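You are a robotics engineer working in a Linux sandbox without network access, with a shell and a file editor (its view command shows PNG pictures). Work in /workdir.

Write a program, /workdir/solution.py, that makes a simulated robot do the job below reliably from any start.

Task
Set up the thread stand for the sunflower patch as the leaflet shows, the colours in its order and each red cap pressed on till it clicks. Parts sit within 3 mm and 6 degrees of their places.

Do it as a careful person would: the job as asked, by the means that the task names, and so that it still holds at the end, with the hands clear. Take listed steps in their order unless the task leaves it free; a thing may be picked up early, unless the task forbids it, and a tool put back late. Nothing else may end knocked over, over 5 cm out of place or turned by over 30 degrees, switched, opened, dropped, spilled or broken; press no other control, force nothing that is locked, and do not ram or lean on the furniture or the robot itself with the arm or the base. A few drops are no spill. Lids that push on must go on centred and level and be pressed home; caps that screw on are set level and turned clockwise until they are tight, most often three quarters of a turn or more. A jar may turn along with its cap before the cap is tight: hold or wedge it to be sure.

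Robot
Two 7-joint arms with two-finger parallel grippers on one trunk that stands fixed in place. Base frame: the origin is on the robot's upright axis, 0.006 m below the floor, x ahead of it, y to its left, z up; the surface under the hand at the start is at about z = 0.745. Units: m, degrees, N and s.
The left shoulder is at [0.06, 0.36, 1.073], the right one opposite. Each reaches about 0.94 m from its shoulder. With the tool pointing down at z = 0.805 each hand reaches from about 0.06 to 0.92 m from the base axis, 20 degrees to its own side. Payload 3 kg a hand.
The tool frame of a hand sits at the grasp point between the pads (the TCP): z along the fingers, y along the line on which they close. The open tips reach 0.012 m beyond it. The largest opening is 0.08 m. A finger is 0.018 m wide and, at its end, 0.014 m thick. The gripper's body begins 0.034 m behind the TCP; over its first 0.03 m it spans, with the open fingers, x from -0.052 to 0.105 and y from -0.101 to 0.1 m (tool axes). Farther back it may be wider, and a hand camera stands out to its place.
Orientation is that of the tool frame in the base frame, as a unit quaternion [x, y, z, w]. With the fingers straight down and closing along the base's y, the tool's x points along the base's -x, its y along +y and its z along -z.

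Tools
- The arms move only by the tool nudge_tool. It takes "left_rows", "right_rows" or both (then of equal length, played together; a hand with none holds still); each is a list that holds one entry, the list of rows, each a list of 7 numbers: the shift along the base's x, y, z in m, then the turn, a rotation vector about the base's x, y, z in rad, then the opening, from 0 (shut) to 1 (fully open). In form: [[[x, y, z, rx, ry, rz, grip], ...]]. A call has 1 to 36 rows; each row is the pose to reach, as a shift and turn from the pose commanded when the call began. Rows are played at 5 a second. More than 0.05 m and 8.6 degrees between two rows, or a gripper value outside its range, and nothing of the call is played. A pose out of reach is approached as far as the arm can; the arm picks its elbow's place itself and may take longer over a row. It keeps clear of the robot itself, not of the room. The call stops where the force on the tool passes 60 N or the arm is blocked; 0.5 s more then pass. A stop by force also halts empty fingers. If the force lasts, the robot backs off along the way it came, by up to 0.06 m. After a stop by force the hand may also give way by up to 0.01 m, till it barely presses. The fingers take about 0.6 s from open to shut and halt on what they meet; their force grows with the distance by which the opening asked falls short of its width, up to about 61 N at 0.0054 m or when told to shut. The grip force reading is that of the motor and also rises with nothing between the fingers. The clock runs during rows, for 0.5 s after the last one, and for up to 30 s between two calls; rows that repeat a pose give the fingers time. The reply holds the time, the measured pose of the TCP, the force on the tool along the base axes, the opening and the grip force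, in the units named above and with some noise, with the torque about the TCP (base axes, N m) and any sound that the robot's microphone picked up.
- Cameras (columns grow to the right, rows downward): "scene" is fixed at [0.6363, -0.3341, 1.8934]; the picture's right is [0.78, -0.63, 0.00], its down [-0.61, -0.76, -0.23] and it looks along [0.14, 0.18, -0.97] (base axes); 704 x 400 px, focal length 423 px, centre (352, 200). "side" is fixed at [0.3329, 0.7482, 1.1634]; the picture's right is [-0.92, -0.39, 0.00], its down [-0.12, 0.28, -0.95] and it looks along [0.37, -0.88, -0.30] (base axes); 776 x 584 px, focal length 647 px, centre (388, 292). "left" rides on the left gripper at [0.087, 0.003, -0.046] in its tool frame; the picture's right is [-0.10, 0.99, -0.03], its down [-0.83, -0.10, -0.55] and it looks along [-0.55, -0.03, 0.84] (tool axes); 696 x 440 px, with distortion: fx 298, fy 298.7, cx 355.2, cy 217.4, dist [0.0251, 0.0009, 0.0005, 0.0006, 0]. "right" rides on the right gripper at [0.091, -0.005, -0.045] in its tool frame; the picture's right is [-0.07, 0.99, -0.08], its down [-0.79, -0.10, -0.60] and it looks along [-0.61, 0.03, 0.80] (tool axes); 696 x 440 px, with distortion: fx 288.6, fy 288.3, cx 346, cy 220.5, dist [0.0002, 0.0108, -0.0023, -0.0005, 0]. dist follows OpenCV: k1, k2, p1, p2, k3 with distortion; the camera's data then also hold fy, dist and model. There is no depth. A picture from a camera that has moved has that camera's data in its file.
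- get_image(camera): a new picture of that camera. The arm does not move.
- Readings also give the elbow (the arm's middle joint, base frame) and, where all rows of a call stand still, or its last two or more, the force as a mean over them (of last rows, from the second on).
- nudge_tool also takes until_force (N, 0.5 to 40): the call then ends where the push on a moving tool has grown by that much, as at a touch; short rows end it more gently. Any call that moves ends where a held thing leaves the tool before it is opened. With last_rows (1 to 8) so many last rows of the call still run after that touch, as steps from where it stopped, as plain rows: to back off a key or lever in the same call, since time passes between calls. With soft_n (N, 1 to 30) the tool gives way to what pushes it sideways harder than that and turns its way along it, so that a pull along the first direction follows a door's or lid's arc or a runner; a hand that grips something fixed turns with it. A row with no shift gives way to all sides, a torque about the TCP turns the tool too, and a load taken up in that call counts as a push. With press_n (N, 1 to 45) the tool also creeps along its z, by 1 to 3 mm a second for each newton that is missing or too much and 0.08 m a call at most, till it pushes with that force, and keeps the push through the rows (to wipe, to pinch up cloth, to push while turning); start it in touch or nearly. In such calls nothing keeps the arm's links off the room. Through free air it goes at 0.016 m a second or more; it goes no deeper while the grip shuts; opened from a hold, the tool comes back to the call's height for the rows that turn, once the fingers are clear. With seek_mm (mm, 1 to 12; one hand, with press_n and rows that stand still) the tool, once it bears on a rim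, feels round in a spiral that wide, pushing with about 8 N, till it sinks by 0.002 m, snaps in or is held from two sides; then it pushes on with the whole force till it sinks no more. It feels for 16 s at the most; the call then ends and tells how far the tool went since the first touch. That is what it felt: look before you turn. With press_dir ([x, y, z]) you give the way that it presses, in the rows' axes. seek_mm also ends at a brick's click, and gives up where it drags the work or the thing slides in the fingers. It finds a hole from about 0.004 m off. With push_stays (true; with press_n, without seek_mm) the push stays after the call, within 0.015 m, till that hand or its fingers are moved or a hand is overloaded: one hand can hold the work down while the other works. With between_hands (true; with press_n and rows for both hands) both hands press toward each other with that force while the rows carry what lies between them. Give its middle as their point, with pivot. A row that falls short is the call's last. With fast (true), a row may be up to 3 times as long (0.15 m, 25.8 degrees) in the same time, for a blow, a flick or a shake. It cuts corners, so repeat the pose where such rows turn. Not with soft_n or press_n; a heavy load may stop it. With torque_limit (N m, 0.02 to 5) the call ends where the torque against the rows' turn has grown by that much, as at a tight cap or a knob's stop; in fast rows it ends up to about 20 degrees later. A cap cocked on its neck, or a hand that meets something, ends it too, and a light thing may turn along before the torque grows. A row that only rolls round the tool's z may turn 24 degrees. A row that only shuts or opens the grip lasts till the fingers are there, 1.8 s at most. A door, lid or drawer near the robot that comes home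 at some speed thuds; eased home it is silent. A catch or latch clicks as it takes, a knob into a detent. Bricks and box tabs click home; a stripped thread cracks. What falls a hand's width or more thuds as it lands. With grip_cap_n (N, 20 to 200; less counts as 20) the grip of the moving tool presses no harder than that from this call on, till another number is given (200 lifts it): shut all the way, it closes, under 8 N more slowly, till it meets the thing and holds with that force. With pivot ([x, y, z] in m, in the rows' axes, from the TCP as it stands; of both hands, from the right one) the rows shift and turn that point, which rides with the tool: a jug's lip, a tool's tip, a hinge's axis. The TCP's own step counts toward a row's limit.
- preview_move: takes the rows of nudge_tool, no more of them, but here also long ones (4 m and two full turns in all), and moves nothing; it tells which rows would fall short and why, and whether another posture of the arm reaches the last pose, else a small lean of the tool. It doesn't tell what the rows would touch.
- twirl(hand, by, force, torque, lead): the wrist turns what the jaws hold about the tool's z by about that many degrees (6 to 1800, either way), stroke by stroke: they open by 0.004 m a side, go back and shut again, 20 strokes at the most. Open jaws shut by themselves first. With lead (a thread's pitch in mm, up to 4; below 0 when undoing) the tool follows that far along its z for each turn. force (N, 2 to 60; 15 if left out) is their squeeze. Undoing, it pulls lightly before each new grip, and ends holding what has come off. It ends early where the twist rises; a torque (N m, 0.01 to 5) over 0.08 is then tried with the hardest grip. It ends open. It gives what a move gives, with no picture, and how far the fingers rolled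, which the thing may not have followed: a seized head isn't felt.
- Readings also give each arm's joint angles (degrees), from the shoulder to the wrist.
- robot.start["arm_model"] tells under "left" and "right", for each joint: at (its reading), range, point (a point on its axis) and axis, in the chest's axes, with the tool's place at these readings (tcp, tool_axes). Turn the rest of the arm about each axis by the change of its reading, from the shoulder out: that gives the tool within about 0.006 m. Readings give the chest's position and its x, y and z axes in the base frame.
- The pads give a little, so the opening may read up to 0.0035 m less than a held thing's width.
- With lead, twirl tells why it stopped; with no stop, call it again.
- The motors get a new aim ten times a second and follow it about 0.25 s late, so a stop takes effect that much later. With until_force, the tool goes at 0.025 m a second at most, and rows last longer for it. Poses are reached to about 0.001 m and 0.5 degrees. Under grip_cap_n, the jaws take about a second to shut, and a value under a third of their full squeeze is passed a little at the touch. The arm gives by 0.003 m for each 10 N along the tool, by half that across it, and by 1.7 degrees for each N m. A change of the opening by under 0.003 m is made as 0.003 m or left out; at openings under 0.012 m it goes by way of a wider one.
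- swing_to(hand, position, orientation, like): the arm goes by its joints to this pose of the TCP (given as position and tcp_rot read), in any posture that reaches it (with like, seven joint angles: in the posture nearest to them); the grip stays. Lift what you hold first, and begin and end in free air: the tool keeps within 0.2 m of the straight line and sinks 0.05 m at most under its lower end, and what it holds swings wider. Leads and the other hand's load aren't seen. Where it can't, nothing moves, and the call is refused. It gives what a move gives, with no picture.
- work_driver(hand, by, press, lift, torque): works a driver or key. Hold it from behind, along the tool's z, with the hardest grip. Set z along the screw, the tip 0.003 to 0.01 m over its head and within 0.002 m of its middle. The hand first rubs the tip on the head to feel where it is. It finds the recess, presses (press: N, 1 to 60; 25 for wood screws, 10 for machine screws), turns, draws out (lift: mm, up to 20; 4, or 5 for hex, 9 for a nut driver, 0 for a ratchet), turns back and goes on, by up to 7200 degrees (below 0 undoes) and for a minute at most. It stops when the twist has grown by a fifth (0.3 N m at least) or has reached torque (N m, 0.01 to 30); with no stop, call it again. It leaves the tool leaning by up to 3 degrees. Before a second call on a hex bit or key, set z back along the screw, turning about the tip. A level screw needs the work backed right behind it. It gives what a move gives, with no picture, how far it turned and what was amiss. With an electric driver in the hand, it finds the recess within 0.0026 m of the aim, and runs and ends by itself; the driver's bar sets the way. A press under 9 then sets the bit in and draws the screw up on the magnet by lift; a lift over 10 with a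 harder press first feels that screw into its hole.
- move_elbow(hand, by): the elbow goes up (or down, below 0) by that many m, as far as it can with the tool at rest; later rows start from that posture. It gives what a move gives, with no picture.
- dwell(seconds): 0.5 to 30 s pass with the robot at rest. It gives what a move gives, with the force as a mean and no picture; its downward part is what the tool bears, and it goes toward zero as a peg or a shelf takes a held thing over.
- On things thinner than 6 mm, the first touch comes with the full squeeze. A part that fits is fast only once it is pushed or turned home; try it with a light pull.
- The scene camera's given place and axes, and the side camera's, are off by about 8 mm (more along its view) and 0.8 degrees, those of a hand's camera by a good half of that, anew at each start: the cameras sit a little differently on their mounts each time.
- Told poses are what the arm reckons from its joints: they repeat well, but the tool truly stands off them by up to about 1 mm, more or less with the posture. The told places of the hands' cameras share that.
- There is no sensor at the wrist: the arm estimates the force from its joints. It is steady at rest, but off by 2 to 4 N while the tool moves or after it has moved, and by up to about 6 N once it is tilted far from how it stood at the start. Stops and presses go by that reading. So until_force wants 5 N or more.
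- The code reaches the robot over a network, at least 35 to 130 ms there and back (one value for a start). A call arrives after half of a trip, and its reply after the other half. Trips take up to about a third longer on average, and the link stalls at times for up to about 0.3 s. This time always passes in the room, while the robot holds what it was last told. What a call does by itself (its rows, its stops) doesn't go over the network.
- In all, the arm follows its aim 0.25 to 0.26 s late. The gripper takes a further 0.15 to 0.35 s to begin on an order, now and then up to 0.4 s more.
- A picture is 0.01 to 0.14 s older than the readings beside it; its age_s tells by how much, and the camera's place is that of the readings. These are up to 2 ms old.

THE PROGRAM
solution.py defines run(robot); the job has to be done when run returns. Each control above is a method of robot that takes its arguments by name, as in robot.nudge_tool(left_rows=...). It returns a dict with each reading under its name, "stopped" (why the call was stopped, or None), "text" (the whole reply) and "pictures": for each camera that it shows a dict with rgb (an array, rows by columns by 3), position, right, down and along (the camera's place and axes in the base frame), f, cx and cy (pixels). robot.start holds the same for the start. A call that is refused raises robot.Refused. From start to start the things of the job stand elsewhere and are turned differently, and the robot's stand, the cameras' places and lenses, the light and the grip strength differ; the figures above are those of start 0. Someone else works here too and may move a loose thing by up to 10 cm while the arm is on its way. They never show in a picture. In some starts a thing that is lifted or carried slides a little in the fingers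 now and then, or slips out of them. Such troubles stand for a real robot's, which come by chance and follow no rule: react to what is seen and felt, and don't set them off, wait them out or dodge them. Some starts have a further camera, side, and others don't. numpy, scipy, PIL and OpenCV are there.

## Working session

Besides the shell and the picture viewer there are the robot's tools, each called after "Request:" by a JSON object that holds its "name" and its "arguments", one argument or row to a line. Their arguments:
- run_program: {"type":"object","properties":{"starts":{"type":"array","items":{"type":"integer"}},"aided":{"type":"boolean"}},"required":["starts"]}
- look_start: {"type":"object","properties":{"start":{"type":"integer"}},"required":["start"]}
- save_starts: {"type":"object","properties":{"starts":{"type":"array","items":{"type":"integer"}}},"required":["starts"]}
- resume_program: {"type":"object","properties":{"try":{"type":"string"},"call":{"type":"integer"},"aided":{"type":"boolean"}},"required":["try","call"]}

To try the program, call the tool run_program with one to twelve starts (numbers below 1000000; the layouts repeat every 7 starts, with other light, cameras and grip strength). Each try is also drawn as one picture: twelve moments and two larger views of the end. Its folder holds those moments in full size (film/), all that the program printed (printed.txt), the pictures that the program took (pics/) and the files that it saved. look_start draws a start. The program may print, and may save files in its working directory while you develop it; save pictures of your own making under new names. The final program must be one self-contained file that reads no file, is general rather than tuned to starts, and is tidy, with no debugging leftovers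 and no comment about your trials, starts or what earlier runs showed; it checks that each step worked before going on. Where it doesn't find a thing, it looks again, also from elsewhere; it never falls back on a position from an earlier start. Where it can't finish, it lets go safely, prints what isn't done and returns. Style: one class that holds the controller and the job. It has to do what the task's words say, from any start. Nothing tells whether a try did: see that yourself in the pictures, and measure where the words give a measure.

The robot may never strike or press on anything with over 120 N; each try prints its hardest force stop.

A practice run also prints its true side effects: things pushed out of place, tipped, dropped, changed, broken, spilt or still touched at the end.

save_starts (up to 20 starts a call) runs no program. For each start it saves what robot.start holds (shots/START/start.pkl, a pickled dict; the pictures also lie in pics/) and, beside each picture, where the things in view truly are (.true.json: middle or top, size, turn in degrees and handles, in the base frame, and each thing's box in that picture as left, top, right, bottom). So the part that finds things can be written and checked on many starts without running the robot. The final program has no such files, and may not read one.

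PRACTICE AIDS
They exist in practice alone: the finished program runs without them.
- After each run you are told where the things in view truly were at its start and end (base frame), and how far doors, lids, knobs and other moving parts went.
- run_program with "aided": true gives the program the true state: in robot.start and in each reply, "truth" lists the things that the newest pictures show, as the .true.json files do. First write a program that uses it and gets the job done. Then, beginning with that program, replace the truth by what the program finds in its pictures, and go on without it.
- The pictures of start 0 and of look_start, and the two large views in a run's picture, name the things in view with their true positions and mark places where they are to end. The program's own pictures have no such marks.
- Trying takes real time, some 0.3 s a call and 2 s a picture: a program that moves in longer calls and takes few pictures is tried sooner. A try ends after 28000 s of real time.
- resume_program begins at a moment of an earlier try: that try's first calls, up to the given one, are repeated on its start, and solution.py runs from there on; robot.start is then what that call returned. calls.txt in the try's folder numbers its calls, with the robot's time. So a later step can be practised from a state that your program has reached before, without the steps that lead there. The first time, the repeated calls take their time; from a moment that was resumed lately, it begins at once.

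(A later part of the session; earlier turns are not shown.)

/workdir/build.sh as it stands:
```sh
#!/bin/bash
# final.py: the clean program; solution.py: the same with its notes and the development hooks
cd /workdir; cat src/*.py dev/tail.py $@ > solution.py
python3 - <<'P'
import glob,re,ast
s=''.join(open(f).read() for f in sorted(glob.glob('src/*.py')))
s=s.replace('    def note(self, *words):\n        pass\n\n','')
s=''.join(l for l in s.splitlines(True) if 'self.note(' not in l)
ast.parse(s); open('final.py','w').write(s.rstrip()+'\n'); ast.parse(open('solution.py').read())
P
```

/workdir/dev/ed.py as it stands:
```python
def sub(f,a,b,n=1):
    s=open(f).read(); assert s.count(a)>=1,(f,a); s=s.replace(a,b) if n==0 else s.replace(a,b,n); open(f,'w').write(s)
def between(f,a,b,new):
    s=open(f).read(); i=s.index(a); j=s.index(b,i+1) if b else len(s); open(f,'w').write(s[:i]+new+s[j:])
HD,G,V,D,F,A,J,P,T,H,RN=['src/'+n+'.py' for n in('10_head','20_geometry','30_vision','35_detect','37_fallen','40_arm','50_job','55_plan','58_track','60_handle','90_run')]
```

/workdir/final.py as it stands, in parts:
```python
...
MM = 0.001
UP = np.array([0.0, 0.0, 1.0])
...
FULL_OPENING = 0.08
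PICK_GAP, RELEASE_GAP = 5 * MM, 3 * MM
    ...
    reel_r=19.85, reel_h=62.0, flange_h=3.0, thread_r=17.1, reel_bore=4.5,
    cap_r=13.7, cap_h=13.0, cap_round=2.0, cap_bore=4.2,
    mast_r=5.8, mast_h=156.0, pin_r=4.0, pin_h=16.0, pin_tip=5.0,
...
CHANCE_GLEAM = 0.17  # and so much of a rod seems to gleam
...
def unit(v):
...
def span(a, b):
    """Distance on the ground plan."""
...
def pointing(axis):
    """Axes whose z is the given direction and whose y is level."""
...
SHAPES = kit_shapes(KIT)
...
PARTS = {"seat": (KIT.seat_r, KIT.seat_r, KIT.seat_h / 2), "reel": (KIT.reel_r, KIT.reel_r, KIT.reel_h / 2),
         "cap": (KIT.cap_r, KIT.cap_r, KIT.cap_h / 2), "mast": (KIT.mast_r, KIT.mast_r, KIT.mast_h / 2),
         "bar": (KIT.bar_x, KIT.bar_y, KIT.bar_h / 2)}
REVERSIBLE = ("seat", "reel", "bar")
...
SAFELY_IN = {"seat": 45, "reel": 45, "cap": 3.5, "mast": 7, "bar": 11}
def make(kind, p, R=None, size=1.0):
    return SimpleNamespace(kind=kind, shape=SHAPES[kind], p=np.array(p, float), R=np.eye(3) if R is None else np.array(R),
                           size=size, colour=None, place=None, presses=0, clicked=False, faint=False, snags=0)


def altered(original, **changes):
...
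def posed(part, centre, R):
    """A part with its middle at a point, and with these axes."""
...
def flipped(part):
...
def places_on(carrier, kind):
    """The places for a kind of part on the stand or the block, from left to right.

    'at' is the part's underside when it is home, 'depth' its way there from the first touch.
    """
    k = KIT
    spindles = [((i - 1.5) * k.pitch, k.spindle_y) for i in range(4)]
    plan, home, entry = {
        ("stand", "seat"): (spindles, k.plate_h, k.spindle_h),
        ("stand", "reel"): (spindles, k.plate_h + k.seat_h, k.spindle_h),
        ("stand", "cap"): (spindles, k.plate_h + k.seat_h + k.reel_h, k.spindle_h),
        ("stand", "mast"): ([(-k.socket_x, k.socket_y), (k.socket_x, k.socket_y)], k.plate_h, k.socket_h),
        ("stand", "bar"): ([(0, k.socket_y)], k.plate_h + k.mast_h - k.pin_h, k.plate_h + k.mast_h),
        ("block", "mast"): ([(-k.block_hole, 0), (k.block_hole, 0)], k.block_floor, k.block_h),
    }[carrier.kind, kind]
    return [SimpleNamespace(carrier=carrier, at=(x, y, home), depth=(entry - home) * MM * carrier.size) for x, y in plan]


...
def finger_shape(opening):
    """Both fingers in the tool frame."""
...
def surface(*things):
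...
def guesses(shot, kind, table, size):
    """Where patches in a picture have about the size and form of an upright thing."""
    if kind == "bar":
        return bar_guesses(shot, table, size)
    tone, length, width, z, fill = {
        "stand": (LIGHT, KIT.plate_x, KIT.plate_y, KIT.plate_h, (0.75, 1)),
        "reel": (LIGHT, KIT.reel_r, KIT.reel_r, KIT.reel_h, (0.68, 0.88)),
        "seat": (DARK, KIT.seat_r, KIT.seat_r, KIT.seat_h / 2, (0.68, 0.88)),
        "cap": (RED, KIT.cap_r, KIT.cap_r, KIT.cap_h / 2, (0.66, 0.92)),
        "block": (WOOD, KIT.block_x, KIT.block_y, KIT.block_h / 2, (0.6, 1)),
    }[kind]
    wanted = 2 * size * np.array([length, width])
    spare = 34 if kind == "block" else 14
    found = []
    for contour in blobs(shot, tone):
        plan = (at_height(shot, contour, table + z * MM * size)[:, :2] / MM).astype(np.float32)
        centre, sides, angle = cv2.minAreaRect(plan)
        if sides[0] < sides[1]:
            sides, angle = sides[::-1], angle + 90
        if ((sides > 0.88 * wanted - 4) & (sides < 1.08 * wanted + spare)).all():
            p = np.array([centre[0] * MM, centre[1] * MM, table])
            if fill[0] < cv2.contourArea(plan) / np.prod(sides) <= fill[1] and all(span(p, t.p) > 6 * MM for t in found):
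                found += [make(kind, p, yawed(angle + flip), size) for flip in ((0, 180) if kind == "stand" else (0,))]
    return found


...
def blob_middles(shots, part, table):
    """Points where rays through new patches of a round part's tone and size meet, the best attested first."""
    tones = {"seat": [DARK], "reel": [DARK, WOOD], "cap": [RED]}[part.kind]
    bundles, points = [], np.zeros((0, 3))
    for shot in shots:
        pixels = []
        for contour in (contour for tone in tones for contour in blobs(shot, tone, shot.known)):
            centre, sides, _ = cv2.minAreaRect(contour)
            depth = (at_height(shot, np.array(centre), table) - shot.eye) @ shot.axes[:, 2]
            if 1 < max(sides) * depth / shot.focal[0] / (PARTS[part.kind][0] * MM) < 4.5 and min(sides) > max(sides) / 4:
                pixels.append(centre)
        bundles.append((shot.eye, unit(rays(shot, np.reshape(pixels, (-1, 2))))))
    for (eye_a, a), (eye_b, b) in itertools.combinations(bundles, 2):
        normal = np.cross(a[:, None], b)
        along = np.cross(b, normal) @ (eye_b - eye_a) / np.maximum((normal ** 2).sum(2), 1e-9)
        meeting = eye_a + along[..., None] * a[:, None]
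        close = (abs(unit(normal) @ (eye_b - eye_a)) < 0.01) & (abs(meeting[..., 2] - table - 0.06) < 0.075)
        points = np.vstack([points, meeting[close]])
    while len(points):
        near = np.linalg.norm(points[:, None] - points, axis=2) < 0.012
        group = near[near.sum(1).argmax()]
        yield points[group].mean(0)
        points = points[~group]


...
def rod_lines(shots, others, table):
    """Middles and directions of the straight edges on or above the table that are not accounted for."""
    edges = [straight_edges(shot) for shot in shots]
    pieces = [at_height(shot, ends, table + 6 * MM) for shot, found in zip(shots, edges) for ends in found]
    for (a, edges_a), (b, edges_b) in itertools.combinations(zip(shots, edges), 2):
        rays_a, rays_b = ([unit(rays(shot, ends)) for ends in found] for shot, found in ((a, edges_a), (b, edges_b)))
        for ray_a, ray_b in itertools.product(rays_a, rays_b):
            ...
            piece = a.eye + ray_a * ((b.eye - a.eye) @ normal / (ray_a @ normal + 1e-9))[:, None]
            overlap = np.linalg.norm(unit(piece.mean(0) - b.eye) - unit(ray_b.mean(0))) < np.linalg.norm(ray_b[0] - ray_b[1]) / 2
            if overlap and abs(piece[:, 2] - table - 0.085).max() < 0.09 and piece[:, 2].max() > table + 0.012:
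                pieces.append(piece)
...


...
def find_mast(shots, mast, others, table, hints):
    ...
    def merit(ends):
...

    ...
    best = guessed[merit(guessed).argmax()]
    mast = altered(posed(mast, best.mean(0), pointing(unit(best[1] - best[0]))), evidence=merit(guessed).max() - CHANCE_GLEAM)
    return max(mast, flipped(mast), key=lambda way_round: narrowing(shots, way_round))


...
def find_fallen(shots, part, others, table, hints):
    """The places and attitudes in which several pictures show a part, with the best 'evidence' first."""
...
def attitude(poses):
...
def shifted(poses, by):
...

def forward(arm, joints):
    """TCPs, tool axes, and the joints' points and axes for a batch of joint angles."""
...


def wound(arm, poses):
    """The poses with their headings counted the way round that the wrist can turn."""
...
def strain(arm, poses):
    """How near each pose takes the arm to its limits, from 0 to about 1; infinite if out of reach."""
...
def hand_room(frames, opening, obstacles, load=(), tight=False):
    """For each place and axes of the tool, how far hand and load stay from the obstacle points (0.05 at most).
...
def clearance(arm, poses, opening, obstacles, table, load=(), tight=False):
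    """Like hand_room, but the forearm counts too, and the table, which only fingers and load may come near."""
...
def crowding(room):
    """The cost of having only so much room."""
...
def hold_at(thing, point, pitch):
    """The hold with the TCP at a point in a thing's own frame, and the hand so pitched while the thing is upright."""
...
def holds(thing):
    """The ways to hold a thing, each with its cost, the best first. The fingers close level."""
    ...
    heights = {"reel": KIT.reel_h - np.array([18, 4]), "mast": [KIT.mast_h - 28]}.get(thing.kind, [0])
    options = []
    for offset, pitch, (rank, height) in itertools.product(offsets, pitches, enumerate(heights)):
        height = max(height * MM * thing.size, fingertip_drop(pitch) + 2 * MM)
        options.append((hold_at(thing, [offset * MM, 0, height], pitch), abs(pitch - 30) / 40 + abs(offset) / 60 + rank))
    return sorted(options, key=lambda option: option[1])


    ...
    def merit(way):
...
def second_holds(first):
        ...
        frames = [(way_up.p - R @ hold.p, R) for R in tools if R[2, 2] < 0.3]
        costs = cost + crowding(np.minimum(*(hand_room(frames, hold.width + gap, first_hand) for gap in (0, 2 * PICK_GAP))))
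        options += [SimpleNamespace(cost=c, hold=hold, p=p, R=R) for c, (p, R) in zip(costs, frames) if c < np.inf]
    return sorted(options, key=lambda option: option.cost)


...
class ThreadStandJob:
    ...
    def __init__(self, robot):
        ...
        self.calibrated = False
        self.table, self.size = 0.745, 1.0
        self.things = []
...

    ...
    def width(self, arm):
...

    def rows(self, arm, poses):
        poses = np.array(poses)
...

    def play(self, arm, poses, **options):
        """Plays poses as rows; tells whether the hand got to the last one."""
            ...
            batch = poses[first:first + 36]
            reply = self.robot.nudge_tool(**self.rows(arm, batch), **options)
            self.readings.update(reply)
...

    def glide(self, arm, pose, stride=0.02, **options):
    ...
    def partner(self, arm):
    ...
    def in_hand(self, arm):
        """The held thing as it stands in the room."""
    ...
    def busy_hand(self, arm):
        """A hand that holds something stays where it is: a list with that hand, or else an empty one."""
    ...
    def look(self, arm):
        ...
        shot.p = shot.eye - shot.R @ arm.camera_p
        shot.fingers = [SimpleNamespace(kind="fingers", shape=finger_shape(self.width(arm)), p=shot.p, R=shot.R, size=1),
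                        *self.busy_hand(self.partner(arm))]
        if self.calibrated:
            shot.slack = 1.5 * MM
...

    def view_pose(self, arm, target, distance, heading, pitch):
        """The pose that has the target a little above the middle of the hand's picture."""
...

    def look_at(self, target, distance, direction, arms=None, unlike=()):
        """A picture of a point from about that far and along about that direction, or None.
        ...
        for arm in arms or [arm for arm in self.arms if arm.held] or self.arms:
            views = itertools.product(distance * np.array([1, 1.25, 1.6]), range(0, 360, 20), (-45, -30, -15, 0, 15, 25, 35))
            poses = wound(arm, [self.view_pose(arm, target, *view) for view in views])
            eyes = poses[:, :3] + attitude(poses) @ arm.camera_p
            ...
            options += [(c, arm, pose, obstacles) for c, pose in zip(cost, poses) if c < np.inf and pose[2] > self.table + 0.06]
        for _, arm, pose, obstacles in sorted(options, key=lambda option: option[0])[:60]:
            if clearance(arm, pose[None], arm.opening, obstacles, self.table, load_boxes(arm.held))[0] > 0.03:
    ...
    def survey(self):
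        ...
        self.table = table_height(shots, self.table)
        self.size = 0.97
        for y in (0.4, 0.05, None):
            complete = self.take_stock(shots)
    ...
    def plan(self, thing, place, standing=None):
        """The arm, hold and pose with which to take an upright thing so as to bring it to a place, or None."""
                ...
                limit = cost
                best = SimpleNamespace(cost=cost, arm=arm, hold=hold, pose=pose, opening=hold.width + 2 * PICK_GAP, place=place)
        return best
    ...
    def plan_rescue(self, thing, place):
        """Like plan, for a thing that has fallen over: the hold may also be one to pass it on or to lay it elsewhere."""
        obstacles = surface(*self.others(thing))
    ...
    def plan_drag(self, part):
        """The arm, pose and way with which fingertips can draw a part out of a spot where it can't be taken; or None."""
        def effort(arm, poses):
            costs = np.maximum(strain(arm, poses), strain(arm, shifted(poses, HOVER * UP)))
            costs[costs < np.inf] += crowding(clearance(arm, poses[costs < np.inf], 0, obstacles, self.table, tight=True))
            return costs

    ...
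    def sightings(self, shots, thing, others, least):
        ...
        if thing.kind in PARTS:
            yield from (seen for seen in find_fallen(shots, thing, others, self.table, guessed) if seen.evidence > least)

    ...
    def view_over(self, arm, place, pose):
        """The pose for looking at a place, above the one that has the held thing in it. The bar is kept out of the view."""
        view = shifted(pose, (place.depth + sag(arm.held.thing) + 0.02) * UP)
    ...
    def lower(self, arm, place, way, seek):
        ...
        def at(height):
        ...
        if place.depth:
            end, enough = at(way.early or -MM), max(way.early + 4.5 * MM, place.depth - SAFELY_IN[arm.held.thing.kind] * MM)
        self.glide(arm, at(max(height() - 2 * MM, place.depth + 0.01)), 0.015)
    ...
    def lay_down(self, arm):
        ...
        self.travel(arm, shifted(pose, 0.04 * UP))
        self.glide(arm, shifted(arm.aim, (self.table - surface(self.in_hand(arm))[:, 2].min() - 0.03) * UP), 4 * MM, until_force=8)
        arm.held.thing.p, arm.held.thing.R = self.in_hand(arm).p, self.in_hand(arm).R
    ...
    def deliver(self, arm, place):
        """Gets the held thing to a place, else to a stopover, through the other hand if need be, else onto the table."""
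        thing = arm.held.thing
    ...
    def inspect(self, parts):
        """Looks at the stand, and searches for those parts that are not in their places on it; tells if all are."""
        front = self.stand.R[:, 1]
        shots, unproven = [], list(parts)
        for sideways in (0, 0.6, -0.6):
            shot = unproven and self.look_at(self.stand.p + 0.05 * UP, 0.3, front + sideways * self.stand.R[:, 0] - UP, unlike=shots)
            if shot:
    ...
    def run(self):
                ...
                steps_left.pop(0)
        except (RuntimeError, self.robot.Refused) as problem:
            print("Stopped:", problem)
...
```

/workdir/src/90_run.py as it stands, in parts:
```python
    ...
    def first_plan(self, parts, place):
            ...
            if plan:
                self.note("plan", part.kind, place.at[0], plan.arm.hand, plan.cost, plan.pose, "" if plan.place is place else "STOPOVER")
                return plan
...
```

```bash
cd /workdir && python3 - <<'E'
import sys; sys.path.insert(0,'dev')
from ed import *
sub(HD,"cap_round=2.0, cap_bore=4.2,","cap_round=2.0,")
sub(G,'''    return SimpleNamespace(kind=kind, shape=SHAPES[kind], p=np.array(p, float), R=np.eye(3) if R is None else np.array(R),
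                           size=size, colour=None, place=None, presses=0, clicked=False, faint=False, snags=0)''',
'''    """A thing with the middle of its underside at p, and with the axes R."""
    R = np.eye(3) if R is None else np.array(R)
    return SimpleNamespace(kind=kind, shape=SHAPES[kind], p=np.array(p, float), R=R, size=size,
                           colour=None, place=None, presses=0, clicked=False, faint=False, snags=0)''')
sub(G,'''    return [SimpleNamespace(carrier=carrier, at=(x, y, home), depth=(entry - home) * MM * carrier.size) for x, y in plan]''',
'''    depth = (entry - home) * MM * carrier.size
    return [SimpleNamespace(carrier=carrier, at=(x, y, home), depth=depth) for x, y in plan]''')
sub(D,'''            if fill[0] < cv2.contourArea(plan) / np.prod(sides) <= fill[1] and all(span(p, t.p) > 6 * MM for t in found):''',
'''            new = all(span(p, t.p) > 6 * MM for t in found)
            if new and fill[0] < cv2.contourArea(plan) / np.prod(sides) <= fill[1]:''')
sub(F,'''            if 1 < max(sides) * depth / shot.focal[0] / (PARTS[part.kind][0] * MM) < 4.5 and min(sides) > max(sides) / 4:''',
'''            length = max(sides) * depth / shot.focal[0]
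            if 1 < length / (PARTS[part.kind][0] * MM) < 4.5 and min(sides) > max(sides) / 4:''')
sub(F,'''            overlap = np.linalg.norm(unit(piece.mean(0) - b.eye) - unit(ray_b.mean(0))) < np.linalg.norm(ray_b[0] - ray_b[1]) / 2
''','''            apart = np.linalg.norm(unit(piece.mean(0) - b.eye) - unit(ray_b.mean(0)))
            overlap = apart < np.linalg.norm(ray_b[0] - ray_b[1]) / 2
''')
sub(F,'''    mast = altered(posed(mast, best.mean(0), pointing(unit(best[1] - best[0]))), evidence=merit(guessed).max() - CHANCE_GLEAM)
''','''    mast = posed(mast, best.mean(0), pointing(unit(best[1] - best[0])))
    mast.evidence = merit(guessed).max() - CHANCE_GLEAM
''')
sub(A,'''        options.append((hold_at(thing, [offset * MM, 0, height], pitch), abs(pitch - 30) / 40 + abs(offset) / 60 + rank))''',
'''        cost = abs(pitch - 30) / 40 + abs(offset) / 60 + rank
        options.append((hold_at(thing, [offset * MM, 0, height], pitch), cost))''')
sub(A,'''    options = []
    for (hold, cost), way_up in itertools.product(holds(first.thing), [thing, flipped(thing)][:1 + (thing.kind in REVERSIBLE)]):''',
'''    ways_up = [thing, flipped(thing)] if thing.kind in REVERSIBLE else [thing]
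    options = []
    for (hold, cost), way_up in itertools.product(holds(first.thing), ways_up):''')
sub(A,'''        costs = cost + crowding(np.minimum(*(hand_room(frames, hold.width + gap, first_hand) for gap in (0, 2 * PICK_GAP))))
''','''        room = np.minimum(*(hand_room(frames, hold.width + gap, first_hand) for gap in (0, 2 * PICK_GAP)))
        costs = cost + crowding(room)
''')
sub(J,'''        shot.fingers = [SimpleNamespace(kind="fingers", shape=finger_shape(self.width(arm)), p=shot.p, R=shot.R, size=1),
                        *self.busy_hand(self.partner(arm))]
''','''        own = SimpleNamespace(kind="fingers", shape=finger_shape(self.width(arm)), p=shot.p, R=shot.R, size=1.0)
        shot.fingers = [own, *self.busy_hand(self.partner(arm))]
''')
between(J,'''            views = itertools.product(distance * np.array''','''        for _, arm, pose, obstacles in sorted''',
'''            views = itertools.product(distances, range(0, 360, 20), (-45, -30, -15, 0, 15, 25, 35))
            poses = wound(arm, [view_pose(arm, target, *view) for view in views])
            poses = poses[poses[:, 2] > self.table + 0.06]
            sights = target - poses[:, :3] - attitude(poses) @ arm.camera_p
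            costs = (strain(arm, poses) + 4 * np.linalg.norm(sights / distance - unit(direction), axis=1)
                     + abs(poses[:, 3] - arm.aim[3]) / 200 + span(poses[:, :3], arm.aim[:3]))
            for shot in unlike:
                costs += 10 * (np.linalg.norm(unit(sights) - unit(target - shot.eye), axis=1) < 0.35)
            obstacles = self.obstacles(arm)
            options += [(cost, arm, pose, obstacles) for cost, pose in zip(costs, poses) if cost < np.inf]
''')
sub(J,'''        options = []
        for arm in arms or''','''        distances = distance * np.array([1, 1.25, 1.6])
        options = []
        for arm in arms or''')
between(J,'    def view_pose(self','    def look_at','')
sub(J,'self.view_pose(','view_pose(',0)
between(J,'    def rows(self','    def play','')
sub(J,'**self.rows(arm, batch)','**rows_for(arm, batch)')
sub(A,'''def forward(arm''','''def rows_for(arm, poses):
    """The argument of nudge_tool that takes a hand from its aim through some poses."""
    poses = np.array(poses)
    turns = Rotation.from_matrix(attitude(poses) @ attitude(arm.aim).T).as_rotvec()
    grip = np.full((len(poses), 1), np.clip(arm.opening / FULL_OPENING, 0, 1))
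    return {arm.hand + "_rows": [np.hstack([poses[:, :3] - arm.aim[:3], turns, grip]).tolist()]}


def view_pose(arm, target, distance, heading, pitch):
    """The pose that has the target a little above the middle of the hand's picture."""
    pose = np.array([0, 0, 0, heading, pitch, 0], float)
    pose[:3] = target - attitude(pose) @ (arm.camera_p + arm.camera_R @ unit(np.array([0, -0.12, 1])) * distance)
    return pose


def forward(arm''')
sub(J,"        self.size = 0.97\n","")
sub(J,"self.table, self.size = 0.745, 1.0","self.table, self.size = 0.745, 0.97  # first guesses, which the survey replaces")
sub(P,'''best = SimpleNamespace(cost=cost, arm=arm, hold=hold, pose=pose, opening=hold.width + 2 * PICK_GAP, place=place)''',
'''best = SimpleNamespace(arm=arm, hold=hold, pose=pose, opening=hold.width + 2 * PICK_GAP, place=place)''')
sub(RN,"plan.arm.hand, plan.cost, plan.pose","plan.arm.hand, getattr(plan, 'cost', 0), plan.pose")
sub(P,'"""Like plan, for a thing that has fallen over: the hold may also be one to pass it on or to lay it elsewhere."""','"""Like plan, for a fallen thing: the hold may also be one to pass it on or to lay it elsewhere."""')
sub(P,'''"""The arm, pose and way with which fingertips can draw a part out of a spot where it can't be taken; or None."""''','''"""The arm, pose and way with which fingertips can draw a part out of a tight spot; or None."""''')
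sub(P,'''            costs[costs < np.inf] += crowding(clearance(arm, poses[costs < np.inf], 0, obstacles, self.table, tight=True))
''','''            reached = costs < np.inf
            costs[reached] += crowding(clearance(arm, poses[reached], 0, obstacles, self.table, tight=True))
''')
sub(T,'''            yield from (seen for seen in find_fallen(shots, thing, others, self.table, guessed) if seen.evidence > least)''',
'''            fallen = find_fallen(shots, thing, others, self.table, guessed)
            yield from (seen for seen in fallen if seen.evidence > least)''')
sub(H,'"""The pose for looking at a place, above the one that has the held thing in it. The bar is kept out of the view."""','"""The pose for looking at a place, above the one that has the held thing in it. The bar is held aside."""')
sub(H,'''            end, enough = at(way.early or -MM), max(way.early + 4.5 * MM, place.depth - SAFELY_IN[arm.held.thing.kind] * MM)''',
'''            end = at(way.early or -MM)
            enough = max(way.early + 4.5 * MM, place.depth - SAFELY_IN[arm.held.thing.kind] * MM)''')
sub(H,'''        self.glide(arm, shifted(arm.aim, (self.table - surface(self.in_hand(arm))[:, 2].min() - 0.03) * UP), 4 * MM, until_force=8)''',
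'''        height = surface(self.in_hand(arm))[:, 2].min() - self.table
        self.glide(arm, shifted(arm.aim, -(height + 0.03) * UP), 4 * MM, until_force=8)''')
sub(H,'"""Gets the held thing to a place, else to a stopover, through the other hand if need be, else onto the table."""','"""Gets the held thing to a place or a stopover, through the other hand if need be; else onto the table."""')
sub(RN,'''        front = self.stand.R[:, 1]
''','')
sub(RN,'''            shot = unproven and self.look_at(self.stand.p + 0.05 * UP, 0.3, front + sideways * self.stand.R[:, 0] - UP, unlike=shots)''',
'''            direction = self.stand.R @ [sideways, 1, -1]
            shot = unproven and self.look_at(self.stand.p + 0.05 * UP, 0.3, direction, unlike=shots)''')
sub(RN,"except (RuntimeError, self.robot.Refused)","except (RuntimeError, ValueError, self.robot.Refused)")
E
./build.sh; awk 'length>120{print FILENAME":"FNR": "$0}' final.py; grep -n "\.cost" final.py | cut -c1-150; wc final.py; sed -n '/^class/,/def measured/p' final.py; grep -n "note\|trial\|debug" final.py
```

```text
1281:    return sorted(options, key=lambda option: option.cost)
1619:        return min(options, key=lambda option: option.cost)
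1630:                cost += self.place_pose(arm, hold, place).cost
1682:                    cost += grip.cost + 2 * crowding(room - thing.snags * SNAG_MARGIN)
1686:        for plan in sorted(options, key=lambda option: option.cost)[:40]:
1687:            onward = self.place_pose(plan.arm, plan.hold, place).cost
1689:                onward = min([onward, 10] + [2 + second.cost for second in second_holds(plan.hold)[:1]])
1690:            plans.append(altered(plan, cost=plan.cost + onward))
1691:            if sum(plan.cost < 10 for plan in plans) == 10:
1693:        return min(plans, key=lambda plan: plan.cost, default=None)
1725:                onward[id(second.hold)] = min(self.place_pose(taker, second.hold, place).cost, 3)
1726:            second.cost += onward[id(second.hold)]
1734:            for second in sorted(seconds, key=lambda second: second.cost)[:12]:
1737:                            in zip(second.cost + costs + effort(taker, taking), giving, taking) if cost < np.inf]
1738:            for meeting in sorted(options, key=lambda option: option.cost)[:30]:
  2216  14078 114390 final.py
class ThreadStandJob:
    """The controller of both arms, and the job that they do."""

    def __init__(self, robot):
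        self.robot = robot
        self.readings = dict(robot.start)
        self.arms = [make_arm(robot.start, hand) for hand in SIDE]
        self.mount_errors = {hand: np.zeros(6) for hand in SIDE}
        self.calibrated = False
        self.table, self.size = 0.745, 0.97  # first guesses, which the survey replaces
        self.things = []
        self.stand, self.block = None, None
        self.working = None
        self.work_area = None
        self.order = []
        self.clicks = 0

    # ------------------------------------------------------------ moving

    def measured(self, arm):
```

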